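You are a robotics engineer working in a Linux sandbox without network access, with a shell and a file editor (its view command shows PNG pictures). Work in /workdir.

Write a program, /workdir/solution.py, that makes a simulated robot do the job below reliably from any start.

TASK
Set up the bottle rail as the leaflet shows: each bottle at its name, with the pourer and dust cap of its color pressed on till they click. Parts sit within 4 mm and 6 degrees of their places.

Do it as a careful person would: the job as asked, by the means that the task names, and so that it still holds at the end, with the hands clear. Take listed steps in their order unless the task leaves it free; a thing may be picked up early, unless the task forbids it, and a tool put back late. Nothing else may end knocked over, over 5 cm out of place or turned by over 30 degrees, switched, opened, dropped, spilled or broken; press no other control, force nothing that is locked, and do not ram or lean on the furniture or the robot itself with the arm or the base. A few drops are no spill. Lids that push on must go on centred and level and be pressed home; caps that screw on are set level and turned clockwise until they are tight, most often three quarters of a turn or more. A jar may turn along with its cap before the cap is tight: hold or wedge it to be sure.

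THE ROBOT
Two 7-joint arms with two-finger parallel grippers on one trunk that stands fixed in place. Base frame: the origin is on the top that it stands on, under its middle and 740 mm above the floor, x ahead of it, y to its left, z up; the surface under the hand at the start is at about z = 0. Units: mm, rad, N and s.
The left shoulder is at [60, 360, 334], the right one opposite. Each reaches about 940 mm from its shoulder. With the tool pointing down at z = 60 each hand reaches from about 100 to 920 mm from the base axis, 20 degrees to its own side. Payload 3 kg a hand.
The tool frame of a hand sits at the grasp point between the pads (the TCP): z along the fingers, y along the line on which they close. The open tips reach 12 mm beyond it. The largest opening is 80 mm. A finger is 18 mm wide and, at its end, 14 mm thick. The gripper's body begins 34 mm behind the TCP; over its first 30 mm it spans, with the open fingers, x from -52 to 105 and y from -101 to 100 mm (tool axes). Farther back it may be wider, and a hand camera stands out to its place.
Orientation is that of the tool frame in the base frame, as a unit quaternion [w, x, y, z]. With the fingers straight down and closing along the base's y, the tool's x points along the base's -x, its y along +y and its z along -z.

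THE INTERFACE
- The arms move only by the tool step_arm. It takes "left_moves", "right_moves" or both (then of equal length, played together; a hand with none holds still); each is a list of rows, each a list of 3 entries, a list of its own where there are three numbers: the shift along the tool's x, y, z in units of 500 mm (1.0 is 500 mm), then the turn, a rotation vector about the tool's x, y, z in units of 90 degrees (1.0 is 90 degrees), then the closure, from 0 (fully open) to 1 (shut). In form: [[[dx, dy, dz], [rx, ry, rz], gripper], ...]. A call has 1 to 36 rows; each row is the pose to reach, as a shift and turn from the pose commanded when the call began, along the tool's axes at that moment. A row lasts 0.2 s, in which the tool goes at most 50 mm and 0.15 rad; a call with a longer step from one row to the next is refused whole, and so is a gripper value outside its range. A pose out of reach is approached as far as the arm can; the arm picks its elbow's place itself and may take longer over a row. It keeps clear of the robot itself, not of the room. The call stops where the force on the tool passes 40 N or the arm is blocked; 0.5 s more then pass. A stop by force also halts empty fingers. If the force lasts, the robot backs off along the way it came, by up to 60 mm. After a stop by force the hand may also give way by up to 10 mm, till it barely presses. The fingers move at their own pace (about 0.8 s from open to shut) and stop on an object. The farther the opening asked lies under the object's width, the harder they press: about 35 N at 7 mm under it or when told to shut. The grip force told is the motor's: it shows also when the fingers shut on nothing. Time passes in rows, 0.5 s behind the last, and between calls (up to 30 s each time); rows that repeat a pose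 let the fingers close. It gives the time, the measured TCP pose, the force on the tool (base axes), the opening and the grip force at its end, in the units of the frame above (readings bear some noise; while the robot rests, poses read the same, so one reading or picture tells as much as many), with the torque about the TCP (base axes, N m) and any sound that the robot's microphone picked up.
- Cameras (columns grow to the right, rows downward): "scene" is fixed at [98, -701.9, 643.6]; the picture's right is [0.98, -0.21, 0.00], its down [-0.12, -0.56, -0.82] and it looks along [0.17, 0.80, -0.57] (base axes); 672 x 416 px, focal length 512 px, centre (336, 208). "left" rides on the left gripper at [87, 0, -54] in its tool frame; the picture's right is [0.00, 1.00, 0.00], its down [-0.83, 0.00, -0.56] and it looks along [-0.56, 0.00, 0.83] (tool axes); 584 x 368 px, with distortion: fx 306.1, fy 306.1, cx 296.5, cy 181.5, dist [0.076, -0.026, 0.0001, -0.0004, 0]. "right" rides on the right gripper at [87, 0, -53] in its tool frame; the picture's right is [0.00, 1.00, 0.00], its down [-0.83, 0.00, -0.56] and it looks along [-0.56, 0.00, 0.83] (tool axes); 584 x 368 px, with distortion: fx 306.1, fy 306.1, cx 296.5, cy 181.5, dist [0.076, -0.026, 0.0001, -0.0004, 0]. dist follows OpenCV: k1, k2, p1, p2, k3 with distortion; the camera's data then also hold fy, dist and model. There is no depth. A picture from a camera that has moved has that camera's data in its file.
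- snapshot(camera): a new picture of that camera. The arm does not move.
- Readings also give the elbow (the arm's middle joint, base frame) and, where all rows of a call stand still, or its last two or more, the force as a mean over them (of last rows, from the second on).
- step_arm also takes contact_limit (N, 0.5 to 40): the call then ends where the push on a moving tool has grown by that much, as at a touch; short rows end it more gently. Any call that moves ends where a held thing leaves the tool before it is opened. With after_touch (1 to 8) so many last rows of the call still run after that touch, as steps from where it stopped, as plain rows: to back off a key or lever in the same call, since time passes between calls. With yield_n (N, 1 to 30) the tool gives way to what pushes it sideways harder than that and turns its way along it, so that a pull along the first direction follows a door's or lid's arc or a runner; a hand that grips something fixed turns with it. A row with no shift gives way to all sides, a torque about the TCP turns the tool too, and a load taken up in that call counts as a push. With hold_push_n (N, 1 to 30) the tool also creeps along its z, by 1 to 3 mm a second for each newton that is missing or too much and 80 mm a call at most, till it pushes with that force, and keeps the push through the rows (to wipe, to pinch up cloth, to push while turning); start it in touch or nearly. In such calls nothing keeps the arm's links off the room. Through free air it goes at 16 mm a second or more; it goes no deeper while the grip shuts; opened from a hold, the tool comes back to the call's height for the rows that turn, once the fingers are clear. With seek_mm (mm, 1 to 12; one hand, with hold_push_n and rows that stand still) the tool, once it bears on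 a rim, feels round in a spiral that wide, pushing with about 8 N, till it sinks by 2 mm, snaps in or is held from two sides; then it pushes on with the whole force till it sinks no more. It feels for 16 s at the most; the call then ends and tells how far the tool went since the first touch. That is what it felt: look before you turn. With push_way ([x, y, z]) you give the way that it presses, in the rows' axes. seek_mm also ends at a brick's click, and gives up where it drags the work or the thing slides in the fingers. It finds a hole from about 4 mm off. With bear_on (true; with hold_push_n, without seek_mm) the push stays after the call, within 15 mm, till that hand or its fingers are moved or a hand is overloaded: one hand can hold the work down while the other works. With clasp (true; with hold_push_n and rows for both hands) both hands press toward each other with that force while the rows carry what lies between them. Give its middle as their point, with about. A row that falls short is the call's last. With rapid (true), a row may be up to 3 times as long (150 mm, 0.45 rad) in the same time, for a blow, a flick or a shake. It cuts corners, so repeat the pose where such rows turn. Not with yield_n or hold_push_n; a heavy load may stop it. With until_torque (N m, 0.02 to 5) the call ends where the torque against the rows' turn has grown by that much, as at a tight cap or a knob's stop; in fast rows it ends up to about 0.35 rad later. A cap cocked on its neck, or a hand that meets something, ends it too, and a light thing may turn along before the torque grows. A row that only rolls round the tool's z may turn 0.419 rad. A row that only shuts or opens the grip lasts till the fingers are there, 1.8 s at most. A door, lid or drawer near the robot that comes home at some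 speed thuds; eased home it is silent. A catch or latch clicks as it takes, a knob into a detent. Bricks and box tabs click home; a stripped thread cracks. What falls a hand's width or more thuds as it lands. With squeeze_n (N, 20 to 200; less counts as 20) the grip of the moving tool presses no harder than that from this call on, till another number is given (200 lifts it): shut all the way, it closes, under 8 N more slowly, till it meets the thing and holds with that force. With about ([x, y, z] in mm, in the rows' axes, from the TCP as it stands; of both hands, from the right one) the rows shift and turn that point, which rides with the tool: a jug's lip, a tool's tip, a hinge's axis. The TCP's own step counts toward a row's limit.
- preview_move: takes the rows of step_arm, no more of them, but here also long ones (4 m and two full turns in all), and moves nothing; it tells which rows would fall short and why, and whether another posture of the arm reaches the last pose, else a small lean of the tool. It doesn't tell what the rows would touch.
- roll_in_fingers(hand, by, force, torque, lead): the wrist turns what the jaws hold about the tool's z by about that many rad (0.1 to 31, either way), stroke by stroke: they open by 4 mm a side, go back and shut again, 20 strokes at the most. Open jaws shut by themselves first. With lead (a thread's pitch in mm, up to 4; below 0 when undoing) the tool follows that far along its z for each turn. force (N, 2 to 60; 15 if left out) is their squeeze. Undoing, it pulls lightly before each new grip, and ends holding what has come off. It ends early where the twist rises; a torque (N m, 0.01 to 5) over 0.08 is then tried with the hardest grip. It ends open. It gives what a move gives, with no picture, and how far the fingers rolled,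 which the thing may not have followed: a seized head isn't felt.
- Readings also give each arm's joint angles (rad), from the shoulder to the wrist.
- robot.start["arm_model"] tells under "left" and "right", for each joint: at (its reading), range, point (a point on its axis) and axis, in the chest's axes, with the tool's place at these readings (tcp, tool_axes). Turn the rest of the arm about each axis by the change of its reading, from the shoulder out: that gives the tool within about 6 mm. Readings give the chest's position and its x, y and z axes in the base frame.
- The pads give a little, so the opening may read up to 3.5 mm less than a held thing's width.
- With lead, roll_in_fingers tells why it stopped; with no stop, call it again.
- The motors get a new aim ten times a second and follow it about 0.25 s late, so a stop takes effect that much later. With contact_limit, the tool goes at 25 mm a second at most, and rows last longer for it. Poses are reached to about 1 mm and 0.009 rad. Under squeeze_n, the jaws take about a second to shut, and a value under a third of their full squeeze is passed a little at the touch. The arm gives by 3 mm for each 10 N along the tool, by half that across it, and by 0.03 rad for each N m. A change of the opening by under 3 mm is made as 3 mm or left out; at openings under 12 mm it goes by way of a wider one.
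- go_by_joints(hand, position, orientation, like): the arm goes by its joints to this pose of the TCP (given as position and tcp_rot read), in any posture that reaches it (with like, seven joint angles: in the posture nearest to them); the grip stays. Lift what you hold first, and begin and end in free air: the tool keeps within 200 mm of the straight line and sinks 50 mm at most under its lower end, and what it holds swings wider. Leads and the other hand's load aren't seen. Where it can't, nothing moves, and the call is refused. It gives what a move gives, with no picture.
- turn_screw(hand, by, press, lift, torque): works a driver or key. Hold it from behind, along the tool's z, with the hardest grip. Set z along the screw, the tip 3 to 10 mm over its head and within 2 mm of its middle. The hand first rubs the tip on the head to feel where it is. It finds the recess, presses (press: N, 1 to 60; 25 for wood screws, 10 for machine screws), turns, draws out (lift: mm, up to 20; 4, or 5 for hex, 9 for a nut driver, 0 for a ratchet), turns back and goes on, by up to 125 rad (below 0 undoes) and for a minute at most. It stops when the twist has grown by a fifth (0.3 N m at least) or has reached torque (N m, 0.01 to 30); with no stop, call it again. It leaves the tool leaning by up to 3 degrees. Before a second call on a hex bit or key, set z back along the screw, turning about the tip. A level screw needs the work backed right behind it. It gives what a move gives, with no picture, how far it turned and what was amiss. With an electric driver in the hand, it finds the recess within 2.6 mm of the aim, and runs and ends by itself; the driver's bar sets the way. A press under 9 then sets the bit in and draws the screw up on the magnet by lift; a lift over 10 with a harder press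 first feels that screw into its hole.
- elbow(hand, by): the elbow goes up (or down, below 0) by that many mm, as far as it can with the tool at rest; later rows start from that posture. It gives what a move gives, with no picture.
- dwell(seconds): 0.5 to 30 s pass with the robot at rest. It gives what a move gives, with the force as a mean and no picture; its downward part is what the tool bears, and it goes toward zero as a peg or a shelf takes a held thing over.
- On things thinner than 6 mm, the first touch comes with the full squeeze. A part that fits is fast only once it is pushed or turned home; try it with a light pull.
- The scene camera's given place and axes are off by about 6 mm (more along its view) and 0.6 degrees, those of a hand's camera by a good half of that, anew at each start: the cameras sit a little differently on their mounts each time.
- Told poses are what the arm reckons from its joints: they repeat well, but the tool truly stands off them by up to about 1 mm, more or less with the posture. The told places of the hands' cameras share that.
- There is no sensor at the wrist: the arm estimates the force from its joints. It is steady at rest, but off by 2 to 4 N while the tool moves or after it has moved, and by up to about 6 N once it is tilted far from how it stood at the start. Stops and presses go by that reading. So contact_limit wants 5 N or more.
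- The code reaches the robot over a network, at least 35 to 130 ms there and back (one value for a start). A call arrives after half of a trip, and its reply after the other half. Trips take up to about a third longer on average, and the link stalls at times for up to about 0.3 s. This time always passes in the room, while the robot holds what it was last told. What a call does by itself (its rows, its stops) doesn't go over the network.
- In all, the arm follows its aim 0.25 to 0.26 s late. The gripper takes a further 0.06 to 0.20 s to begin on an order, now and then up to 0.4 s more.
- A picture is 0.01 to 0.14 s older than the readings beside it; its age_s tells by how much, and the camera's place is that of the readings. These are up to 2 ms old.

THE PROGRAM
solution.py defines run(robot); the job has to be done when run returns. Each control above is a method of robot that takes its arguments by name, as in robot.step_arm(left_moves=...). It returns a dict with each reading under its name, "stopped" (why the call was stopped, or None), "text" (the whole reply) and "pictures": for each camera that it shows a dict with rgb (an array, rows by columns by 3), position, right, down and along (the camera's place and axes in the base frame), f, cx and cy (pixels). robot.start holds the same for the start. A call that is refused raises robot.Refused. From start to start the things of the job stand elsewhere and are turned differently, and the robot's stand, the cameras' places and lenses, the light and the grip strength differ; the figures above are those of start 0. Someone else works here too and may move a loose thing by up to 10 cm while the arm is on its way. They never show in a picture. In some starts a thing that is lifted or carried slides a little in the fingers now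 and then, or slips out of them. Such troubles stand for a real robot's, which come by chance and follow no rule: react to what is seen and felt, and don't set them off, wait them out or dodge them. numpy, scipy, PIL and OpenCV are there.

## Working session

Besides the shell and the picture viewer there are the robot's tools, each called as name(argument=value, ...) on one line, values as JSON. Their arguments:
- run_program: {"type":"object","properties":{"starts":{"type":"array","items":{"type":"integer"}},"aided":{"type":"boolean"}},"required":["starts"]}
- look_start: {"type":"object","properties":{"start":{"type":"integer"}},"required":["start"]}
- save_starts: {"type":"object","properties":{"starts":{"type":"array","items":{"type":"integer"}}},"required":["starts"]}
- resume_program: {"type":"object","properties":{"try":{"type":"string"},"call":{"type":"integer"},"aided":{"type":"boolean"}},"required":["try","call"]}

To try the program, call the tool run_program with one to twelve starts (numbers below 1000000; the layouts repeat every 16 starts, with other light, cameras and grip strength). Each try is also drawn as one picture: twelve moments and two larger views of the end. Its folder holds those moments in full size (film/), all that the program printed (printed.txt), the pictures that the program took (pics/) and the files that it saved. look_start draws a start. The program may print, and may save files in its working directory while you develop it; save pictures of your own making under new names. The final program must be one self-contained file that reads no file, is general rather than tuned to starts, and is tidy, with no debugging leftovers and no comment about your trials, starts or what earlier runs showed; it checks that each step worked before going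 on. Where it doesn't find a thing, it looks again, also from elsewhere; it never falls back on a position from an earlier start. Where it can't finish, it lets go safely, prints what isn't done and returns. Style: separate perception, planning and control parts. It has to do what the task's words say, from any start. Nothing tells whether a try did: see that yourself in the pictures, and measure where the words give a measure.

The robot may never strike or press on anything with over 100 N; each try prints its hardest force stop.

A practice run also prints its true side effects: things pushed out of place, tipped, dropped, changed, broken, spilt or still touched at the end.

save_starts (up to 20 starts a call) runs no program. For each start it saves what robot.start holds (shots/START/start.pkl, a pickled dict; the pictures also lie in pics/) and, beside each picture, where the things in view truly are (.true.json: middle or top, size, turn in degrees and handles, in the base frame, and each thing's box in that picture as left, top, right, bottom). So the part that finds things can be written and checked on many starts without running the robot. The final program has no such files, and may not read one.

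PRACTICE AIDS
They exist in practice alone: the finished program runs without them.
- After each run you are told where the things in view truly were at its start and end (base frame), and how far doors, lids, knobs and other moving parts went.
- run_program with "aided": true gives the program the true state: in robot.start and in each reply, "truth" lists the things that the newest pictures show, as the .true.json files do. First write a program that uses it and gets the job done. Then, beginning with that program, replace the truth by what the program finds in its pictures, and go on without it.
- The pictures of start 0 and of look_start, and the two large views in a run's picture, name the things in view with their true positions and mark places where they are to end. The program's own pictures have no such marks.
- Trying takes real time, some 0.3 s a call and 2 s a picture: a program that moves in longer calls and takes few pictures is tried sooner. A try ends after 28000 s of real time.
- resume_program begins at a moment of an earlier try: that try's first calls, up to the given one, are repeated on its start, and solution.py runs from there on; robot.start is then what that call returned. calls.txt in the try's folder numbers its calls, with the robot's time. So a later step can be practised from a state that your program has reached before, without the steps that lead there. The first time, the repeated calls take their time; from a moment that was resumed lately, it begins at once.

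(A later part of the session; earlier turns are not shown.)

```bash
cd /workdir; cat src/job.py
```

```text
# Views that together cover the table: the hand, the camera's place and the place that it looks at.
SURVEY = (
    ("right", (285, -300, 470), (300, -300, 0)),
    ("right", (295, 0, 470), (310, 0, 0)),
    ("right", (385, -150, 495), (540, -110, 0)),
    ("left", (290, 230, 560), (310, 230, 0)),
    ("left", (390, 315, 540), (540, 290, 0)),
    ("left", (290, 480, 560), (310, 480, 0)),
)
WIDER_SURVEY = (
    ("right", (430, -380, 480), (560, -420, 0)),
    ("right", (330, -150, 450), (140, -130, 0)),
    ("left", (330, 130, 450), (140, 130, 0)),
    ("left", (450, 480, 520), (540, 540, 0)),
)
# The camera's places for looking at the rail: along it, to its side and up.
RAIL_VIEWS = ((0, 190, 330), (0, 110, 380), (-120, 200, 300), (120, 200, 300))
FIXTURE_SUPPORT = {"rail": 0.35, "leaflet": 0.3, "block": 0.34}
# A fit of the rail to fewer edge points, as in a grazing view, can be some mm off however well they are met.
LEAST_RAIL_POINTS = 100
PARTS = [(kind, colour) for kind in SHAPES for colour in COLOURS]
MOST_TRIES = 8
TOUCH = 8.0
PRESSES = (18.0, 28.0)
NEAR = 38.0
# The gaps between a held part and its seat at which the camera looks at both.
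HIGH_GAP, LOW_GAP = 45.0, 10.0
# Offsets by which a part that does not go in is tried anew: along the camera's view, and across.
NUDGES = {
    "bottle": ((0, 0), (0, 3), (0, -3), (3, 1.5), (-3, -1.5), (3, -1.5), (-3, 1.5)),
    "pourer": ((0, 0), (2.2, 0), (-2.2, 0), (0, 0), (0, 2), (0, -2)),
    "cap": ((0, 0), (0, 0), (2.2, 0), (-2.2, 0), (0, 2), (0, -2)),
}


class Job:
    """The job, step by step. One arm works at a time, while the other waits at its home."""

    def __init__(self, robot):
        self.link = Link(robot)
        self.arms = {hand: Arm(self.link, hand) for hand in ("right", "left")}
        self.stand = stand_surface([arm.kinematics.shoulder for arm in self.arms.values()])
        self.scene = Scene()
        self.seated, self.lost, self.fallen = set(), set(), set()
        self.tries, self.moved_aside = Counter(), Counter()
        self.failed_grasps = defaultdict(list)

    # ---- Sharing the room

    def other(self, arm):
        return next(other for other in self.arms.values() if other is not arm)

    def planner(self, arm, other_at_home=True):
        other = self.other(arm)
        surface = other.kinematics.surface(other.HOME if other_at_home else other.joints)
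        return Planner(arm.kinematics, arm.joints, self.scene, np.vstack([self.stand, surface]), arm.held, arm.barred)

    def get_clear(self, arm):
        """Backs the hand off till it has room for a joint move."""
        for _ in range(6):
            step = self.planner(arm).way_clear(arm.aim)
            if not step or not arm.step([step]):
                break

    def go_home(self, arm):
        if not arm.at_home:
            waypoints = self.planner(arm, other_at_home=False).joint_way(arm.HOME)
            if not waypoints:
                self.get_clear(arm)
                waypoints = self.planner(arm, other_at_home=False).joint_way(arm.HOME)
            if not waypoints:
                raise Mishap(f"the {arm.hand} arm has no free way home")
            arm.travel(waypoints)

    def travel(self, arm, visit):
        """Brings the arm to the outer end of the visit's way in."""
        self.go_home(self.other(arm))
        arm.travel(visit.waypoints)

    # ---- Looking

    def view(self, eye, target, arms=None, azimuths=AZIMUTHS[::3]):
        """Pictures of the target from that place: one, or none if no arm gets its camera there."""
        eye, target = np.array(eye, float), np.array(target, float)
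        for arm in arms or sorted(self.arms.values(), key=lambda arm: -eye[1] * arm.kinematics.shoulder[1]):
            visit = self.planner(arm).plan_pose([viewing_pose(eye, target, azimuth, arm.mount) for azimuth in azimuths])
            if visit:
                self.travel(arm, visit)
                arm.set_opening(arm.FULL_OPENING)
                return [arm.look()]
        return []

    def survey(self, views):
        return [picture for hand, eye, target in views
                for picture in self.view(eye, target, [self.arms[hand]], (0.0, np.pi))]

    def rail_views(self, height):
        """Pictures of the rail at that height, one place after another, from the near side first."""
        for (along, aside, rise), side in product(RAIL_VIEWS, (1, -1)):
            rail = self.scene.rail
            side *= np.sign(rail.rotation[:2, 1] @ [-1, -1])
            yield from self.view(rail.to_base([along, side * aside, rise]), rail.to_base(height * UP))

    def find_fixtures(self, pictures):
        fits = {name: find_fixture(pictures, name) for name in FIXTURE_SUPPORT}
        poses = {name: fit.pose for name, fit in fits.items() if fit.support > FIXTURE_SUPPORT[name]}
        self.scene = replace(self.scene, **poses)
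        return len(poses) == len(fits)

    def note(self, found):
        self.scene = replace(self.scene, parts={**self.scene.parts, **found})
        self.lost -= set(found)

    def loose(self):
        return [(kind, colour) for kind, colour in PARTS if f"{colour} {kind}" not in self.seated]

    def read_rail(self, pictures):
        """Looks at the rail from its sides, till it is measured from near and its names are read."""
        for picture in self.rail_views(30):
            fit = measure_rail([picture], self.scene.rail)
            if fit.support > FIXTURE_SUPPORT["rail"]:
                pictures = pictures + [picture]
                self.scene = replace(self.scene, rail=fit.pose, plates=read_plates(pictures, fit.pose))
                if self.scene.plates:
                    return
        raise Mishap("the names on the rail could not be read")

    def get_to_know_the_table(self):
        for arm in self.arms.values():
            arm.move(arm.aim.shifted([-30.0, 0.0, max(420 - arm.aim.position[2], 0.0)]))
        pictures = self.survey(SURVEY)
        if not self.find_fixtures(pictures):
            pictures += self.survey(WIDER_SURVEY)
            self.find_fixtures(pictures)
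        if self.scene.rail is None or self.scene.leaflet is None:
            raise Mishap("the rail or the leaflet was not found")
        self.lost = {f"{colour} {kind}" for kind, colour in PARTS}
        self.note(find_parts(pictures, self.scene, PARTS))
        if self.lost:
            self.note(find_parts(pictures + self.survey(WIDER_SURVEY), self.scene, PARTS))
        self.read_rail(pictures)

    def check_rail(self):
        """Seeks the rail if it is no longer where it was. What stands in it has gone along."""
        known, plates = self.scene.rail, self.scene.plates
        for picture in self.rail_views(30):
            if measure_rail([picture.behind(self.scene.parts.values())], known).support > SEEN_FAIRLY:
                return
            fit = find_fixture([picture], "rail")
            if fit.support > FIXTURE_SUPPORT["rail"] and fit.pose.gap(known)[0] < 130:
                same_way = fit.pose.rotation[:, 0] @ known.rotation[:, 0] > 0
                self.scene = replace(self.scene, rail=fit.pose, plates=plates if same_way else plates[::-1])
                for name in (f"{colour} {kind}" for kind, colour in PARTS):
                    if name in self.seated:
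                        self.scene = self.scene.with_part(self.as_seated(self.scene.parts[name]))
                return

    def find_on_table(self, part):
        """Looks for a loose part round its last known place, then all over the table. Returns whether it is found."""
        last = self.scene.parts.get(part.name)
        views = [(eye, target) for _, eye, target in SURVEY + WIDER_SURVEY]
        if last:
            spot = last.middle * [1, 1, 0]
            views.sort(key=lambda view: np.linalg.norm(view[1] - spot))
            views[:0] = [(spot + offset, spot) for offset in ((40, 0, 440), (0, -130, 420), (0, 130, 420))]
        for eye, target in views:
            found = find_parts(self.view(eye, target), self.scene, [(part.kind, part.colour)], fallen=self.fallen)
            if found and found[part.name].score > SEEN_FAIRLY:
                self.note(found)
                return True
        return False

    def inspect(self, kind):
        """Looks the rail over. Parts of that kind that are not at their places count as lost again."""
        doubted = [part for part in self.scene.parts.values() if part.kind == kind and part.name in self.seated]
        for picture in self.rail_views(170) if doubted else ():
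            doubted = [part for part in doubted if measure_seated([picture], part).score < SEEN]
            if not doubted:
                return True
        if doubted:
            self.check_rail()
        for part in doubted:
            print(f"The {part.name} is not seen at its place.")
            self.seated.remove(part.name)
            self.lost.add(part.name)
        return not doubted

    # ---- Taking

    def choose(self, parts):
        """The arm, part and visit to go on with, and whether the part is only to be moved aside."""
        best, limit = None, np.inf
        parts = sorted(parts, key=lambda part: self.tries[part.name])
        planners = {arm: self.planner(arm) for arm in sorted(self.arms.values(), key=lambda arm: arm.at_home)}
        for aside, arm, part in product((False, True), planners, parts):
            cost = 0.5 * arm.at_home + 0.3 * self.tries[part.name] + aside * (3.0 + 2 * self.moved_aside[part.name])
            if limit > max(cost + 0.5, 1.3) and not (aside and part.standing and part.kind == "pourer"):
                plan = planners[arm].plan_grab if aside else planners[arm].plan_take
                failed = [grasp for grasp, place in self.failed_grasps[arm, part.name]
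                          if np.linalg.norm(place - part.middle) < 15]
                visit = plan(part, limit - cost, failed)
                if visit:
                    best, limit = (arm, part, visit, aside), cost + visit.cost
        return best

    def sight(self, arm, part):
        """Looks at a part from over it, and notes where it and its neighbours are."""
        found = find_parts([arm.look()], self.scene, self.loose(), within=170, fallen=self.fallen)
        self.note({name: seen for name, seen in found.items() if seen.score > SEEN_WELL or name == part.name})
        if part.name not in found:
            self.lost.add(part.name)
            raise Mishap(f"the {part.name} is not where it was")
        return found[part.name]

    def refit(self, arm, visit, planned, seen):
        """The visit fitted to where the part is now seen."""
        distance, angle = visit.grasp.pose(planned).gap(visit.grasp.pose(seen))
        fitted = self.planner(arm).later(arm.joints, self.scene.without(seen)).taking(seen, visit.grasp)
        if distance > 15 or angle > 0.3 or angle_between(planned.axis, seen.axis) > 0.3 or not np.isfinite(fitted.cost):
            raise Mishap(f"the {seen.name} lies otherwise than planned")
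        return replace(fitted, way_out=fitted.way_out[:len(visit.way_out)])

    def take(self, arm, part, visit):
        """Takes the part and lifts it. Returns it as it lay."""
        self.travel(arm, visit)
        arm.set_opening(visit.opening)
        arm.move(visit.way_in[0])
        seen = self.sight(arm, part)
        visit = self.refit(arm, visit, part, seen)
        try:
            arm.move(backed_off(visit.goal, NEAR))
            picture = arm.look()
            part = fit_resting([picture], seen, reaches_for(picture, seen, 5))
            if part.score < SEEN or np.linalg.norm(part.middle - seen.middle) > 5:
                self.lost.add(part.name)
                raise Mishap(f"the {part.name} has moved")
            visit = self.refit(arm, visit, seen, part)
            arm.set_opening(visit.opening)
            arm.move(backed_off(visit.goal, NEAR - 8))
            if arm.feel_to(visit.goal, TOUCH) > 3:
                raise Mishap(f"the fingers met something before the {part.name}")
            arm.take_hold(part)
        except Mishap:
            arm.set_opening(visit.opening)
            arm.move(visit.way_in[0])
            raise
        self.scene = self.scene.without(part)
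        try:
            arm.move(visit.way_out[0], visit.way_out[-1])
        except Halt:
            if arm.tool.position[2] < visit.way_out[0].position[2] - 5:
                raise
        return part

    def put_down(self, arm, visit):
        self.travel(arm, visit)
        arm.move(visit.way_in[0], visit.goal.shifted(30 * UP))
        arm.feel_to(visit.goal, TOUCH)
        self.scene = self.scene.with_part(arm.carried)
        arm.let_go(visit.opening)
        arm.move(visit.way_out[-1])

    def move_aside(self, arm, as_it_lay):
        """Puts the held part down where it can be taken in the way that its seat asks for."""
        carrier = self.planner(arm)
        moved = plan_move_aside(as_it_lay, carrier, [self.planner(taker) for taker in self.arms.values()])
        self.moved_aside[as_it_lay.name] += 1
        if not moved:
            raise Mishap(f"there is no better place for the {as_it_lay.name}")
        self.put_down(arm, carrier.plan_put_down(moved))

    # ---- Seating

    def seating_pose(self, arm):
        return seated_pose(arm.held, self.scene.seat(arm.held), arm.aim.rotation)

    def check_held(self, arm):
        """Takes over from a new picture how the held part lies in the fingers. Returns the picture."""
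        picture = arm.look()
        seen = measure_held(picture, arm.held)
        if seen.score > SEEN:
            arm.held = seen
        elif self.tries[seen.name] < MOST_TRIES / 2:
            raise Mishap(f"the {seen.name} is not seen well in the fingers")
        return picture

    def check_seat(self, arm, pictures, known):
        """Takes over from the pictures where the thing stands that is to receive the held part."""
        held = arm.held
        if held.kind == "bottle":
            fit = measure_rail([picture.behind(known.parts.values()) for picture in pictures], known.rail)
            if fit.support > SEEN_WELL and fit.points > LEAST_RAIL_POINTS:
                self.scene = replace(known, rail=fit.pose)
        else:
            below = measure_seated(pictures, known.parts[f"{held.colour} {BELOW[held.kind]}"])
            if below.score > SEEN_FAIRLY:
                self.scene = known.with_part(below)

    def bring_over_seat(self, arm):
        """Carries the held part high over its seat. Returns the visit that puts it on."""
        for _ in range(4):
            visit = self.planner(arm).plan_place()
            if not visit:
                self.get_clear(arm)
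                continue
            try:
                self.travel(arm, visit)
            except Halt:
                self.check_held(arm)
                continue
            self.check_held(arm)
            if visit.goal.gap(self.seating_pose(arm))[1] < 0.15:
                return visit
        raise Mishap(f"the {arm.held.name} cannot be put on as it is held")

    def line_up(self, arm, visit, gaps):
        """Lowers the held part upright to just over its seat, with a look at each gap.

        Returns the tool's pose for seating it, or None if it has turned too far in the fingers.
        """
        known, pictures, goal = self.scene, [], self.seating_pose(arm)
        for gap in (*gaps, LOW_GAP, LOW_GAP):
            above = goal.shifted((arm.held.shape.seat[1] + gap) * UP)
            arm.move(above.shifted(max(arm.aim.position[2] - above.position[2], 0.0) * UP), above)
            pictures.append(self.check_held(arm).behind([arm.carried]))
            self.check_seat(arm, pictures, known)
            before, goal = goal, self.seating_pose(arm)
            if visit.goal.gap(goal)[1] > 0.2:
                return None
            distance, angle = before.gap(goal)
            if gap == LOW_GAP and distance < 4 and angle < 0.06:
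                break
        return goal

    def enter(self, arm, goal):
        """Lowers the held part gently into or over its seat. Returns whether it went."""
        held, depth = arm.held, arm.held.shape.seat[1]
        arm.move(goal.shifted((depth + LOW_GAP) * UP))
        if held.kind == "cap":
            arm.feel_to(goal.shifted((depth - 8) * UP), TOUCH)
            seen = measure_held(arm.look(), held)
            if seen.score > SEEN and held.pose.gap(seen.pose)[0] > 4:
                arm.held = seen
                return False
        return arm.feel_to(goal.shifted((-6 if held.kind == "bottle" else 2) * UP), TOUCH, stride=3.0) < depth / 2

    def press(self, arm, goal, clicks):
        """Presses down at the goal till there are more clicks than these. Returns how far under it the tool got."""
        for force in PRESSES:
            if self.link.clicks == clicks:
                arm.feel_to(goal.shifted(-10 * UP), force, stride=1.5)
        depth = goal.position[2] - arm.tool.position[2]
        arm.ease_off()
        return depth

    def put_on(self, arm, goal):
        """Puts the held part on its seat and presses it, unless it is a bottle. Returns whether it sits there."""
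        clicks = self.link.clicks
        if not self.enter(arm, goal):
            return False
        if arm.held.kind != "bottle":
            self.press(arm, goal, clicks)
            if self.link.clicks == clicks:
                seen = measure_held(arm.look(), arm.held)
                arm.held = seen if seen.score > SEEN else arm.held
                return np.linalg.norm((arm.carried.pose.position - self.scene.seat(arm.held))[:2]) < 7
        return True

    def as_seated(self, part):
        return part.at(Pose(self.scene.seat(part), np.eye(3)))

    def note_seated(self, part):
        self.note({part.name: part})
        self.seated.add(part.name)
        print(f"The {part.name} is in place.")

    def seat(self, arm):
        """Puts the held part on its seat, lets go and draws back. One that did not click is to be looked after."""
        goal = None
        for ahead, aside in NUDGES[arm.held.kind]:
            gaps = (LOW_GAP,) if goal else (HIGH_GAP, LOW_GAP)
            if not goal:
                visit = self.bring_over_seat(arm)
            goal, clicks = self.line_up(arm, visit, gaps), self.link.clicks
            if goal:
                across = goal.rotation[:, 1]
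                if self.put_on(arm, goal.shifted(aside * across + ahead * np.cross(UP, across))):
                    break
            rise = arm.held.shape.seat[1] + LOW_GAP if goal else APPROACH
            arm.move(arm.aim.shifted(max(self.scene.seat(arm.held)[2] + rise - arm.carried.pose.position[2], 0) * UP))
        else:
            raise Mishap(f"the {arm.held.name} does not go home")
        part = self.as_seated(arm.held)
        if part.kind == "bottle" or self.link.clicks > clicks:
            self.note_seated(part)
        else:
            print(f"The {part.name} has not clicked yet.")
            self.scene = self.scene.with_part(part)
            self.lost.add(part.name)
        arm.let_go(visit.opening)
        arm.move(arm.aim.shifted(30 * UP))
        self.scene = self.scene.with_part(self.look_at_seated(arm, part))
        arm.move(goal.shifted(visit.way_out[-1].position - visit.goal.position))

    def look_at_seated(self, arm, part):
        seen = measure_seated([arm.look()], part)
        return seen if seen.score > SEEN_WELL else part

    def press_from_above(self, part):
        """Presses a part on its seat with the finger tips. It is home if it clicks, or bears that at its height."""
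        visits = {arm: self.planner(arm).plan_press(part) for arm in self.arms.values()}
        arm = min(visits, key=lambda arm: visits[arm].cost + 0.5 * arm.at_home if visits[arm] else np.inf)
        visit, clicks = visits[arm], self.link.clicks
        if not visit:
            raise Mishap(f"no arm can press on the {part.name}")
        self.travel(arm, visit)
        arm.set_opening(visit.opening)
        over_top = part.shape.length - PRESS_SPOTS[part.kind][0]
        arm.move(visit.way_in[0], visit.goal.shifted((over_top + 30) * UP))
        goal = visit.goal.shifted((self.look_at_seated(arm, part).middle - part.middle) * [1, 1, 0])
        arm.move(goal.shifted((over_top + LOW_GAP) * UP))
        arm.feel_to(goal.shifted(2 * UP), TOUCH, stride=3.0)
        depth = self.press(arm, goal, clicks)
        arm.move(goal.shifted(APPROACH * UP), visit.way_out[-1])
        if self.link.clicks == clicks and abs(depth) > 3:
            raise Mishap(f"the {part.name} does not click")

    def finish_on_seat(self, part):
        """Looks for the part on its seat, and presses it home if it is there. Returns whether it was."""
        if not any(sits_on_seat(picture, part) for picture in islice(self.rail_views(170), 4)):
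            return False
        self.scene = self.scene.with_part(part)
        if part.kind != "bottle":
            self.press_from_above(part)
        self.note_seated(part)
        return True

    def seek(self, kind, colour):
        """Finds a lost part, on the table or on its seat, beginning where it was last."""
        part = self.as_seated(Part(kind, colour, ORIGIN))
        self.tries[part.name] += 1
        last = self.scene.parts.get(part.name)
        ways = [self.find_on_table, self.finish_on_seat]
        if last and np.linalg.norm((last.middle - part.middle)[:2]) < 40:
            ways.reverse()
        if not any(way(part) for way in ways):
            self.tries[part.name] += MOST_TRIES // 2
            raise Mishap(f"the {part.name} is nowhere to be seen")

    # ---- The steps of the leaflet

    def recover(self, arm, as_it_lay):
        """After a mishap: gets the hand clear and empty, and notes where to seek a dropped part."""
        for _ in range(3):
            try:
                self.get_clear(arm)
                visit = arm.held and self.planner(arm).plan_release(as_it_lay)
                if visit:
                    self.put_down(arm, visit)
            except Mishap as mishap:
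                print(f"Trying again: {mishap}.")
            if not arm.held:
                break
        else:
            raise Stuck(f"the {arm.held.name} cannot be put down")
        if as_it_lay.name not in self.scene.parts:
            last, seated = arm.dropped.middle, self.as_seated(as_it_lay)
            on_seat = np.linalg.norm((last - seated.middle)[:2]) < 5 and last[2] < seated.middle[2] + 30
            below = as_it_lay.at(as_it_lay.pose.shifted((last - as_it_lay.middle) * [1, 1, 0]))
            self.scene = self.scene.with_part(seated if on_seat else below)
            self.lost.add(as_it_lay.name)
            self.fallen.add(as_it_lay.name)

    def handle(self, arm, part, visit, aside):
        """Takes a part to its seat, or aside."""
        self.tries[part.name] += 1
        try:
            part = self.take(arm, part, visit)
            if aside:
                self.move_aside(arm, part)
            else:
                self.seat(arm)
        except Mishap as mishap:
            print(f"Trying again: {mishap}.")
            self.failed_grasps[arm, part.name].append((visit.grasp, part.middle))
            self.recover(arm, part)
            if self.tries[part.name] > 1:
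                self.check_rail()

    def pending(self, kind):
        """The colours whose part of that kind can go on next."""
        return [colour for colour in COLOURS
                if f"{colour} {kind}" not in self.seated and self.tries[f"{colour} {kind}"] < MOST_TRIES
                and (kind == "bottle" or f"{colour} {BELOW[kind]}" in self.seated)]

    def set_next(self, kind):
        names = [f"{colour} {kind}" for colour in self.pending(kind)]
        for colour, name in zip(self.pending(kind), names):
            if name in self.lost:
                self.seek(kind, colour)
                return
        choice = self.choose([self.scene.parts[name] for name in names])
        if choice:
            self.handle(*choice)
        else:
            self.tries.update(names * 2)
            self.lost.update(names)
            self.rest()
            raise Mishap(f"no arm can get at the remaining {kind}s")

    def set_all(self, kind):
        for _ in range(MOST_TRIES * (len(COLOURS) + 1)):
            try:
                if self.pending(kind):
                    self.set_next(kind)
                elif self.inspect(kind):
                    return
            except Mishap as mishap:
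                print(f"Trying again: {mishap}.")
                for arm in self.arms.values():
                    with suppress(Mishap):
                        self.get_clear(arm)

    def rest(self):
        for arm in sorted(self.arms.values(), key=lambda arm: arm.at_home):
            self.go_home(arm)

    def give_up(self):
        """Lowers whatever is still held till it rests, and lets go."""
        for arm in self.arms.values():
            with suppress(Mishap):
                for _ in range(3):
                    if arm.held and arm.feel_to(arm.aim.shifted(-170 * UP), TOUCH) > 5:
                        arm.let_go(arm.opening + 15)
                        self.get_clear(arm)


def run(robot):
    job = Job(robot)
    try:
        job.get_to_know_the_table()
        for kind in SHAPES:
            job.set_all(kind)
        job.rest()
    except (Mishap, Stuck) as reason:
        print(f"Stopped: {reason}.")
        job.give_up()
    undone = [f"{colour} {kind}" for kind, colour in job.loose()]
    print(f"Not done: {', '.join(undone)}." if undone else "The bottle rail is set up.")
```

```bash
cd /workdir; cat src/ctl.py
```

```text
class Mishap(Exception):
    """A step did not go as it should."""


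class Halt(Mishap):
    """An arm did not get to the end of a move."""


class Refusal(Halt):
    """The robot did not accept a call."""


class Stuck(Exception):
    """The job cannot go on."""


class Link:
    """The calls to the robot, its latest readings, and the count of clicks that it has heard."""

    def __init__(self, robot):
        self.robot, self.readings, self.clicks = robot, dict(robot.start), 0

    def call(self, control, **arguments):
        try:
            reply = getattr(self.robot, control)(**arguments)
        except self.robot.Refused as refusal:
            raise Refusal(f"a move was refused: {refusal}") from refusal
        self.readings.update(reply)
        self.clicks += "snap" in str(reply.get("heard"))
        return reply


def told_camera(shot):
    axes = np.transpose([shot["right"], shot["down"], shot["along"]])
    return Pose(np.array(shot["position"], float), Rotation.from_matrix(axes).as_matrix())


class Arm:
    """One arm with its gripper and its camera.

    Its aim is the pose that it was last told; barred are the postures that the robot would not take.
    """

    FULL_OPENING = 80.0
    CAP_OPENINGS, CAP_SQUEEZE = (11.0, 10.0), 1.5
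    # The waiting posture: out to the side, with the shoulder's bulge turned out of the other arm's way.
    HOME = np.array([-1.5, -0.2, 0.95, 2.05, 0.15, 1.2, 0.0])

    def __init__(self, link, hand):
        self.link, self.hand = link, hand
        self.kinematics = Kinematics(link.readings["arm_model"][hand], np.array(link.readings["chest position"]))
        self.aim, self.asked_opening = self.tool, self.FULL_OPENING
        self.held, self.dropped, self.barred = None, None, []
        shot = link.readings["pictures"][hand]
        self.mount, self.calibrated = self.tool.relative(told_camera(shot)), False
        self.calibrate(shot)

    def reading(self, name):
        return np.array(self.link.readings[f"{self.hand}_{name}"], float)

    @property
    def tool(self):
        return Pose(self.reading("position"), Rotation.from_quat(np.roll(self.reading("tcp_rot"), -1)).as_matrix())

    @property
    def joints(self):
        return self.reading("joint angles")

    @property
    def opening(self):
        return float(self.reading("gripper_width"))

    @property
    def at_home(self):
        return np.abs(self.joints - self.HOME).max() < 0.3

    @property
    def carried(self):
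        """The held part in the base frame."""
        return self.held.at(self.tool.carry(self.held.pose))

    # ---- Camera

    def calibrate(self, shot):
        mount, support = calibrate_mount(Picture(shot, self.mount, ORIGIN, self.opening))
        if support > 0.65:
            self.mount, self.calibrated = mount, True

    def look(self):
        self.link.call("dwell", seconds=0.5)
        self.check_grip()
        return self.snapshot()

    def snapshot(self):
        shot = self.link.call("snapshot", camera=self.hand)["pictures"][self.hand]
        if not self.calibrated and self.held is None:
            self.calibrate(shot)
        return Picture(shot, self.tool.carry(self.mount), self.tool, self.opening)

    # ---- Moves

    def send(self, control, end, **arguments):
        """Makes a move that is to end at that pose. Returns whether nothing stopped it."""
        reply = self.link.call(control, **arguments)
        fell_short = "out of reach" in reply["text"]
        self.aim = self.tool if reply["stopped"] or fell_short else end
        self.check_grip()
        if fell_short and end.gap(self.tool)[0] > 3:
            self.barred.append(self.joints)
            raise Halt(f"the {self.hand} arm cannot go on that way")
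        return not reply["stopped"]

    def step(self, poses, **options):
        rows = [[(local.position / 500).tolist(),
                 (Rotation.from_matrix(local.rotation).as_rotvec() / (np.pi / 2)).tolist(),
                 1 - self.asked_opening / self.FULL_OPENING] for local in map(self.aim.relative, poses)]
        return self.send("step_arm", poses[-1], **{f"{self.hand}_moves": rows}, **options)

    def check_arrival(self, done):
        """After a move through free air the tool has to be at its aim."""
        distance, angle = self.aim.gap(self.tool)
        if distance > 2 or angle > 0.02:
            self.aim = self.tool
        if not done or distance > 10:
            raise Halt(f"the {self.hand} arm stopped short")

    def move(self, *corners):
        """Goes along straight lines through free air."""
        corners = [self.aim, *corners]
        poses = [pose for a, b in zip(corners, corners[1:]) for pose in straight_line(a, b, 30)]
        for first in range(0, len(poses), 30):
            self.check_arrival(self.step(poses[first:first + 30]))

    def feel_to(self, pose, limit, stride=5.0):
        """Goes slowly straight to the pose till the push grows by limit. Returns the way left."""
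        self.step(straight_line(self.aim, pose, stride)[:36], contact_limit=limit)
        return pose.gap(self.tool)[0]

    def ease_off(self):
        self.step([self.tool])

    def travel(self, waypoints, splits=2):
        """Goes by its joints through the postures.

        A leg that is refused is gone in halves. The robot may refuse any joint move out of a tightly
        folded posture; then the tool traces the first piece of its way in straight steps.
        """
        for joints in waypoints:
            pose = self.kinematics.pose(joints)
            quaternion = np.roll(Rotation.from_matrix(pose.rotation).as_quat(), 1)
            try:
                self.check_arrival(self.send("go_by_joints", pose, hand=self.hand, position=pose.position.tolist(),
                                             orientation=quaternion.tolist(), like=joints.tolist()))
            except Refusal:
                if splits:
                    self.travel([(self.joints + joints) / 2, joints], splits - 1)
                elif joints is waypoints[0]:
                    self.move(*map(self.kinematics.pose, np.linspace(self.joints, joints, 5)[1:]))
                else:
                    self.barred.append(joints)
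                    raise

    # ---- Gripper

    def set_opening(self, opening):
        if abs(opening - self.asked_opening) > 0.5:
            self.asked_opening = opening
            self.step([self.aim])

    def grips(self):
        return self.opening > 3 and self.reading("grasp_force") > 0.7

    def check_grip(self):
        """A soft cap can stay in the fingers while they hardly feel it, so the camera has a say."""
        held = self.held
        if held is None or self.grips() or (held.kind == "cap" and between_pads(self.snapshot(), held.colour)):
            return
        self.held, self.dropped = None, self.carried
        raise Mishap(f"the {held.name} slipped out of the fingers")

    def take_hold(self, part):
        """Shuts the fingers on the part; on a cap, which is soft, only till they feel it well."""
        held = part.at(self.tool.relative(part.pose))
        if part.kind == "cap":
            for opening in (*np.arange(width_in_fingers(held) - 4, CAP_WIDTH, -4.0), *self.CAP_OPENINGS):
                self.set_opening(float(opening))
                if self.reading("grasp_force") > self.CAP_SQUEEZE:
                    break
        else:
            self.set_opening(0.0)
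        if not self.grips():
            raise Mishap(f"the fingers missed the {part.name}")
        self.held = held.at(held.pose.shifted([0.0, -held.middle[1], 0.0]))

    def let_go(self, opening):
        self.held, self.dropped = None, self.carried
        self.set_opening(max(opening, self.opening + 5))
```

```bash
cd /workdir; cat src/plan.py
```

```text
# For each kind: the heights at which the fingers may hold it with what each costs, and the leans.
GRASP_HEIGHTS = {"bottle": {143: 0.0}, "pourer": {30: 0.0, 38: 0.3, 51: 1.5}, "cap": {19: 0.0}}
GRASP_LEANS = {
    "bottle": (0, 15, -15, 30, -30, 45, -45, 60, -60, 75),
    "pourer": (0, 15, 30, 45, -15, -30, -45),
    "cap": (0, 15, -15, -30, -38),
}
# How far a part's top may lean towards the camera, before the fingers hide the part and its seat.
MOST_BACK_SLANT = {"bottle": 0.55, "pourer": 0.8, "cap": 0.3}
# Where the finger tips bear on a part to press it home: the height on it, and their opening.
PRESS_SPOTS = {"pourer": (36.0, 15.0), "cap": (31.5, 0.0)}
FINGERTIP = 12.0
# By how much the fingers open wider than the part; less on a hand that is tipped sideways over the table.
FINGER_ROOM, TIGHT_ROOM = (20.0, 13.0, 8.0, 4.5), (7.0, 4.5)
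TRAVEL_HEIGHT = 340.0
APPROACH = 95.0
BOTTLE_TILT = 0.4
AZIMUTHS = np.radians(np.arange(0, 360, 10))


def shortfall(value, least, ample):
    """A cost that is 0 from ample up, grows to 1 at least and is infinite below that."""
    return np.where(value < least, np.inf, np.clip((ample - value) / (ample - least), 0, 1) ** 2)


def lowest_tcp(lean):
    """The least height of the TCP at which the corners of the finger tips stay off the table."""
    return max(FINGERTIP * np.cos(lean) + 9 * abs(np.sin(lean)) + 1.4, 15.5)


def straight_line(start, end, step):
    """Poses after start, up to end, at most that many mm apart, a radian counting as 320 mm."""
    distance, angle = start.gap(end)
    count = int(max(distance, angle * 320) / step) + 1
    return [start.towards(end, (index + 1) / count) for index in range(count)]


def backed_off(pose, distance):
    return pose.shifted(-distance * pose.rotation[:, 2])


def way_up(pose):
    """Poses straight above one, the first high enough for a joint move."""
    return [pose.shifted(rise * UP) for rise in np.arange(APPROACH, max(TRAVEL_HEIGHT - pose.position[2], 130), 50)]


def width_in_fingers(held):
    """The opening that a part, given in the tool's axes, takes up."""
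    points = held.surface()
    between = (np.abs(points[:, 0]) < 12) & (points[:, 2] > -7) & (points[:, 2] < 15)
    return 2 * float(np.abs(points[between, 1]).max(initial=0.0))


def seated_pose(held, seat, rotation):
    """The tool pose, turned about as given, that stands the held part upright on the seat."""
    rotation = turn_between(rotation @ held.axis, UP) @ rotation
    return Pose(seat - rotation @ held.pose.position, rotation)


def viewing_pose(eye, target, azimuth, mount):
    """The tool pose that puts the camera at eye, looking at the target, its top towards the azimuth."""
    rotation = turn_between(-UP, unit(target - eye)) @ tool_rotation(azimuth) @ turn_z(-np.pi / 2)
    return Pose(eye, rotation).carry(mount.relative(ORIGIN))


@dataclass(frozen=True)
class Grasp:
    """A way to take a part. For one that lies, the azimuth counts from that of its axis.

    With a setback, the leaning fingers stop that much short of the axis' point at that height.
    With a roll, the hand is tipped sideways, to keep its wide body off something tall.
    """
    azimuth: float
    lean: float
    height: float
    setback: float = 0.0
    roll: float = 0.0

    def pose(self, part):
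        azimuth = self.azimuth + (0 if part.standing else part.azimuth)
        position = part.point(self.height) - self.setback * np.sign(self.lean) * direction(azimuth)
        rotation, lowest = tool_rotation(azimuth, self.lean), lowest_tcp(self.lean)
        if self.roll:
            rotation = rotation @ turn_by([self.roll, 0.0, 0.0])
            width = width_in_fingers(part.at(Pose(position, rotation).relative(part.pose)))
            corners = np.concatenate([box_corners(box) for box in finger_boxes(width + TIGHT_ROOM[0])])
            lowest = 1.4 - (corners @ rotation[2]).min()
        upward = UP - rotation[2, 1] * rotation[:, 1]
        return Pose(position + upward / upward[2] * max(part.level + lowest - position[2], 0.0), rotation)

    def hold(self, part):
        """The part in the tool's axes, once it is taken."""
        return part.at(self.pose(part).relative(part.pose))

    def doubt(self, failed):
        """What it costs that grasps like this one have failed."""
        return 0.7 * sum(abs(other.lean - self.lean) < 0.1 for other in failed)


@dataclass
class Visit:
    """A goal for the tool, with the straight ways by which it comes and leaves.

    Both ways are listed from the goal outward, and may be cut short after their first pose.
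    The joint waypoints lead to the outer end of the way in; posture is the arm's after leaving.
    """
    goal: Pose
    way_in: list
    way_out: list
    cost: float = 0.0
    opening: float = 80.0
    grasp: Grasp = None
    waypoints: list = None
    posture: np.ndarray = None


class Planner:
    """Plans for one arm as it stands, among the things and beside the rest of the robot."""

    def __init__(self, kinematics, joints, scene, robot_surface, held=None, barred=()):
        self.kinematics, self.joints, self.held, self.barred = kinematics, joints, held, barred
        self.scene, self.robot_surface = scene, robot_surface
        floor = 0.0 if scene.rail and scene.leaflet else LEAFLET_SIZE[2]
        self.obstacles = Obstacles(scene.surface() + [robot_surface], floor)

    def later(self, joints, scene, held=None):
        return Planner(self.kinematics, joints, scene, self.robot_surface, held, self.barred)

    # ---- Postures and joint moves

    def posture_cost(self, joints):
        """The cost of postures (..., 7) for being near a limit, the arm itself, a thing or a barred one."""
        arm, flat = self.kinematics, joints.reshape(-1, 7)
        balls = arm.balls(flat)
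        gaps = self.obstacles.ball_clearance(balls[:, arm.ARM_BALLS], arm.ball_radii[arm.ARM_BALLS])
        cost = (shortfall(arm.limit_margin(flat), 0.07, 0.45) + shortfall(arm.self_clearance(balls), 6, 45)
                + shortfall(gaps, 10, 70))
        for barred in self.barred:
            hand_away = np.linalg.norm(balls - arm.balls(barred), axis=-1)[:, arm.HAND_BALLS].max(axis=1)
            cost += 3 * (shortfall(np.linalg.norm(flat - barred, axis=1), 0.15, 0.7)
                         + shortfall(np.maximum(hand_away, 25), 25, 70))
        return cost.reshape(joints.shape[:-1])

    def clearances(self, joints):
        """For postures (n, 7): the gap of the arm and its load to the things, and to itself."""
        arm, held = self.kinematics, self.held
        balls = arm.balls(joints)
        gaps = self.obstacles.ball_clearance(balls[:, arm.MOVING_BALLS], arm.ball_radii[arm.MOVING_BALLS])
        if held:
            rotations, origins = arm.links(joints)
            heights = np.linspace(0, held.shape.length, 6)
            centres = origins[:, 6:] + np.einsum("nij,bj->nbi", rotations[:, 6], held.point(heights[:, None]))
            gaps = np.minimum(gaps, self.obstacles.ball_clearance(centres, held.shape.radius_at(heights)))
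            if held.kind == "bottle":
                gaps[(rotations[:, 6] @ held.axis)[:, 2] < np.cos(BOTTLE_TILT)] = -np.inf
        return gaps, arm.self_clearance(balls)

    def leg_is_clear(self, start, end):
        """Whether a joint move keeps its distance, which may be less only near a tight end."""
        shares = np.linspace(0, 1, 8 + int(np.abs(end - start).max() * 12))[:, None]
        joints = start + shares * (end - start)
        tcps = self.kinematics.links(joints)[1][:, 6]
        astray = np.linalg.norm(tcps - tcps[0] - shares * (tcps[-1] - tcps[0]), axis=1)
        if astray.max() > 150 or tcps[:, 2].min() < tcps[[0, -1], 2].min() - 30:
            return False
        gaps, inner = self.clearances(joints)
        needed = np.minimum(*(gaps[end] - 3 + 0.15 * np.linalg.norm(tcps - tcps[end], axis=1) for end in (0, -1)))
        return bool((gaps > np.minimum(needed, 40)).all() and inner.min() > min(8, inner[0] - 2, inner[-1] - 2))

    def roadmap(self, end):
        """Postures with much room round them, spread along the way to end."""
        arm, random = self.kinematics, np.random.default_rng(0)
        shares = random.uniform(-0.15, 1.15, (500, 1)).clip(0, 1)
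        joints = (self.joints + shares * (end - self.joints)
                  + random.normal(0, 1, (500, 7)) * random.uniform(0.1, 0.6, (500, 1)))
        if self.held and self.held.kind == "bottle":
            rotations, origins = (frames[:, 6] for frames in arm.links(joints))
            upright = Pose(origins, turn_between(rotations @ self.held.axis, UP) @ rotations)
            joints = arm.follow(joints, [upright, upright])[:, -1]
        gaps, inner = self.clearances(joints)
        return joints[(gaps > 55) & (inner > 15) & (arm.limit_margin(joints) > 0.15)][:60]

    def joint_way(self, end):
        """Postures that lead clear of everything to end, or None."""
        if self.leg_is_clear(self.joints, end):
            return [end]
        nodes = np.vstack([end, self.joints, self.roadmap(end)])
        lengths, clear = np.linalg.norm(nodes[:, None] - nodes, axis=-1) + 0.6, set()
        for _ in range(200):
            onward = dijkstra(lengths, indices=0, return_predecessors=True)[1]
            if onward[1] < 0:
                break
            path = [1]
            while path[-1]:
                path.append(onward[path[-1]])
            for leg in zip(path, path[1:]):
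                if leg not in clear and not self.leg_is_clear(*nodes[list(leg)]):
                    lengths[leg] = lengths[leg[::-1]] = 0.0
                    break
                clear.add(leg)
            else:
                return list(nodes[path[1:]])
        return None

    def along(self, postures, way):
        """How far each posture best goes along a way: the cost, the count of poses, the last posture."""
        track = self.kinematics.follow(postures, way)
        costs = np.maximum.accumulate(self.posture_cost(track), axis=1) + 0.25 * np.arange(len(way))[::-1]
        ends = costs.argmin(axis=1)
        return costs.min(axis=1), ends + 1, track[np.arange(len(track)), ends]

    def cheapest(self, visits, limit=np.inf):
        """The visit that the arm does best, with its ways and waypoints settled, or None."""
        ranked, best = [], None
        for visit in visits:
            postures = self.kinematics.postures(visit.goal) if visit.cost < limit else []
            if len(postures):
                fixed = (visit.cost + 0.1 * np.linalg.norm(postures - self.joints, axis=1)
                         + 0.15 * np.abs(postures[:, 2]))
                own = self.posture_cost(postures)
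                order = [index for index in np.argsort(fixed + own)[:30:3] if fixed[index] + own[index] < limit]
                if order:
                    ranked.append(((fixed + own)[order[0]], visit, postures[order], fixed[order], own[order]))
        for bound, visit, postures, fixed, own in sorted(ranked, key=lambda entry: entry[0])[:12]:
            if bound >= limit - 0.05:
                break
            cost_in, count_in, entries = self.along(postures, visit.way_in)
            cost_out, count_out, exits = self.along(postures, visit.way_out)
            costs = fixed + np.maximum(own, np.maximum(cost_in, cost_out))
            for index in np.argsort(costs)[:2]:
                waypoints = costs[index] < limit and self.joint_way(entries[index])
                if waypoints:
                    limit = costs[index]
                    best = replace(visit, cost=limit, waypoints=waypoints, posture=exits[index],
                                   way_in=visit.way_in[:count_in[index]], way_out=visit.way_out[:count_out[index]])
                    break
        return best

    def plan_pose(self, poses):
        """The best visit to any one of some poses in free air."""
        costs = [float(shortfall(self.obstacles.body_clearance([pose]), 25, 60)) for pose in poses]
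        return self.cheapest([Visit(pose, [pose], [pose], cost) for pose, cost in zip(poses, costs)])

    # ---- Taking and placing

    def hand_visit(self, goal, way_in, way_out, held):
        """A visit at which the fingers open round the part, costed for their room and the hand's."""
        poses = [goal] + straight_line(goal, way_in[0], 22) + straight_line(goal, way_out[0], 22)
        cost = float(shortfall(self.obstacles.body_clearance(poses), 5, 25))
        if not np.isfinite(cost):
            return Visit(goal, way_in, way_out, cost)
        tipped = abs(goal.rotation[2, 1]) > 0.1 and goal.position[2] < 40
        openings = np.clip(width_in_fingers(held) + np.array(TIGHT_ROOM if tipped else FINGER_ROOM), 12.5, 80)
        gaps = np.array([self.obstacles.box_clearance(poses, finger_boxes(opening)) for opening in openings])
        costs = 0.3 * np.arange(len(openings)) + 3.5 * shortfall(gaps, -1.5, 8) ** 1.5
        opening = float(openings[costs.argmin()])

        def free(pose):
            return min(self.obstacles.body_clearance([pose]),
                       self.obstacles.box_clearance([pose], finger_boxes(opening))) > 15

        way_in, way_out = (way[:1] + list(takewhile(free, way[1:])) for way in (way_in, way_out))
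        return Visit(goal, way_in, way_out, cost + float(costs.min()), opening)

    def taking(self, part, grasp):
        goal = grasp.pose(part)
        hover = backed_off(goal, APPROACH)
        way_in = [hover] + [hover.shifted(rise * UP) for rise in np.arange(50, 260 - hover.position[2], 50)]
        way_out = way_up(goal) if part.standing else way_in
        return replace(self.hand_visit(goal, way_in, way_out, grasp.hold(part)), grasp=grasp)

    def letting_go(self, goal):
        return self.hand_visit(goal, way_up(goal), way_up(goal), self.held)

    def plan_place(self, limit=np.inf):
        """The visit that puts the held part on its seat, or None."""
        seat, upright = self.scene.seat(self.held), turn_between(self.held.axis, UP)
        goals = [seated_pose(self.held, seat, turn_z(azimuth) @ upright) for azimuth in AZIMUTHS]
        return self.cheapest([self.letting_go(goal) for goal in goals], limit)

    def plan_press(self, part):
        """The visit that sets the finger tips from above on a part that sits on its seat, or None."""
        height, opening = PRESS_SPOTS[part.kind]
        beside, visits = self.later(self.joints, self.scene.without(part)), []
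        for azimuth, lean in product(AZIMUTHS[::2], np.radians([0, 15, -15, 30, -30])):
            goal = backed_off(Pose(part.point(height), tool_rotation(azimuth, lean)), FINGERTIP)
            visit = beside.hand_visit(goal, way_up(goal), way_up(goal), part.at(goal.relative(part.pose)))
            visits.append(replace(visit, cost=visit.cost + 3 * abs(lean), opening=opening))
        return self.cheapest(visits)

    def plan_take(self, part, limit=np.inf, failed=()):
        """The visit that takes the part so that it can then be put on its seat, or None."""
        scene, best = self.scene.without(part), None
        beside = self.later(self.joints, scene)
        for cost, grasps in grasp_groups(part, failed):
            if cost + 0.4 >= limit:
                break
            take = self.cheapest([beside.taking(part, grasp) for grasp in grasps], limit - cost)
            place = take and self.later(take.posture, scene, take.grasp.hold(part)).plan_place(
                limit - cost - take.cost)
            if place:
                limit = cost + take.cost + place.cost
                best = replace(take, cost=limit)
        return best

    def plan_grab(self, part, limit=np.inf, failed=()):
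        """The visit that takes the part in any way, a lying one even across its axis, or None."""
        beside = self.later(self.joints, self.scene.without(part))
        for grasps in (loose_grasps(part), rolled_grasps(part)):
            visits = []
            for cost, grasp in grasps:
                cost += grasp.doubt(failed)
                if cost < limit and fits_hand(part, grasp):
                    visit = beside.taking(part, grasp)
                    visits.append(replace(visit, cost=visit.cost + cost))
            best = self.cheapest(visits, limit)
            if best:
                return best
        return None

    def plan_put_down(self, part, limit=np.inf):
        """The visit that puts the held part down, to rest like the given one, or None."""
        return self.cheapest([self.letting_go(part.pose.carry(self.held.pose.relative(ORIGIN)))], limit)

    def plan_release(self, as_it_lay):
        """The visit that gets rid of the held part: where and as it lay, or else on a free spot."""
        visit = self.plan_put_down(as_it_lay, 3.0)
        rotations = [as_it_lay.pose.rotation @ self.held.pose.rotation.T]
        if self.held.kind != "bottle":
            rotations.append(tool_rotation(0.0))
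        for rotation, spot in product(rotations, self.free_spots(as_it_lay.middle)):
            if visit:
                break
            lowest = lowest_tcp(angle_between(rotation[:, 2], -UP))
            height = max(-(self.held.surface() @ rotation[2]).min(), lowest)
            visit = self.cheapest([self.letting_go(Pose(np.r_[spot, height], turn_z(azimuth) @ rotation))
                                   for azimuth in AZIMUTHS[::2]])
        return visit

    def way_clear(self, tool):
        """A short step that gives the hand more room, or None. From among things, only up or back."""
        now = self.clearances(self.joints)[0][0]
        steps = [tool.shifted(30 * UP), backed_off(tool, 30)]
        if now > -8:
            steps += [tool.shifted(30 * direction(azimuth)) for azimuth in AZIMUTHS[::6]]
        postures = np.array([self.kinematics.follow(self.joints, [pose])[0, 0] for pose in steps])
        gaps = np.where(self.kinematics.limit_margin(postures) > 0, self.clearances(postures)[0], -np.inf)
        gaps[0] += 10
        return steps[gaps.argmax()] if now < 30 and np.isfinite(gaps.max()) else None

    def free_spots(self, near, count=10):
        """Places on the table with much room round them, in reach and not too close to the robot."""
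        spots = lattice(np.arange(230, 600, 20.0), np.arange(-450, 451, 20.0))
        low = self.obstacles.points[self.obstacles.points[:, 2] < 250, :2]
        worth = (np.minimum(cKDTree(low).query(spots)[0], 140) - 0.06 * np.linalg.norm(spots - near[:2], axis=1)
                 - 0.4 * np.maximum(310 - spots[:, 0], 0)
                 - np.maximum(np.linalg.norm(spots - self.kinematics.shoulder[:2], axis=1) - 730, 0))
        for _ in range(count):
            spot = spots[worth.argmax()]
            worth[np.linalg.norm(spots - spot, axis=1) < 90] = -np.inf
            yield spot


def plan_move_aside(part, carrier, takers):
    """Where and how turned the carrier best puts the part down, so that one of the takers can seat it."""
    best, limit = None, np.inf
    for spot in carrier.free_spots(part.middle):
        for turn in np.radians([0, 45, -45, 90, -90, 135, -135, 180]):
            position = np.r_[spot, part.pose.position[2] - part.level]
            moved = part.at(Pose(position, turn_z(turn) @ part.pose.rotation))
            put = carrier.plan_put_down(moved, min(limit, 3.0))
            for taker in takers if put else ():
                take = taker.later(taker.joints, taker.scene.with_part(moved)).plan_take(moved, min(limit, 4.0))
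                if take and take.cost + put.cost < limit:
                    best, limit = moved, take.cost + put.cost
            if limit < 3.2:
                return best
        if best:
            return best
    return None


def fits_hand(part, grasp):
    return Obstacles([part.surface()]).box_clearance([grasp.pose(part)], HAND_BOXES) > 2.0


def grasp_groups(part, failed):
    """Grasps of the part, in groups that hold it alike, with what each hold costs; best first."""
    sides, groups = [AZIMUTHS] if part.standing else [[0.0], [np.pi]], []
    for lean, azimuths, (height, cost) in product(np.radians(GRASP_LEANS[part.kind]), sides,
                                                  GRASP_HEIGHTS[part.kind].items()):
        grasps = [Grasp(azimuth, lean, height) for azimuth in azimuths]
        axis = grasps[0].hold(part).axis
        slant = np.arctan2(-axis[0], -axis[2])
        if -MOST_BACK_SLANT[part.kind] < slant < 1.75 and fits_hand(part, grasps[0]):
            cost += 0.3 * abs(lean) + 0.5 * slant ** 2 + max(-slant - 0.3, 0) + grasps[0].doubt(failed)
            groups.append((cost, grasps))
    return sorted(groups, key=lambda group: group[0])


def loose_grasps(part):
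    """Grasps that will do for moving the part aside, with what each costs."""
    leans = GRASP_LEANS[part.kind] if part.standing else (0, 12, 20, -20, -35, -45)
    holds = [(height, 0.0, cost) for height, cost in GRASP_HEIGHTS[part.kind].items()]
    if part.kind == "cap":
        holds = [(16, 0.0, 0.0), (16, 8.0, 0.7)]
    for azimuth, lean, (height, setback, cost) in product(np.radians(np.arange(0, 360, 15)), np.radians(leans), holds):
        twist = 0.0 if part.standing else np.arcsin(abs(np.sin(azimuth)))
        if twist < 0.6 or part.kind == "cap":
            yield cost + abs(np.sin(2 * twist)) + twist + 0.3 * abs(lean), Grasp(azimuth, lean, height, setback)


def rolled_grasps(part):
    """The last resort for a lying pourer: grasps with the hand tipped sideways that still reach round it."""
    if part.kind == "pourer" and not part.standing:
        for (cost, grasp), roll in product(loose_grasps(part), np.radians([12, -12, 20, -20])):
            grasp = replace(grasp, roll=roll)
            depth = grasp.hold(part).point(grasp.height)[2]
            if depth < 7.5:
                yield cost + 2.0 + 2 * abs(roll) + 0.1 * depth, grasp
```

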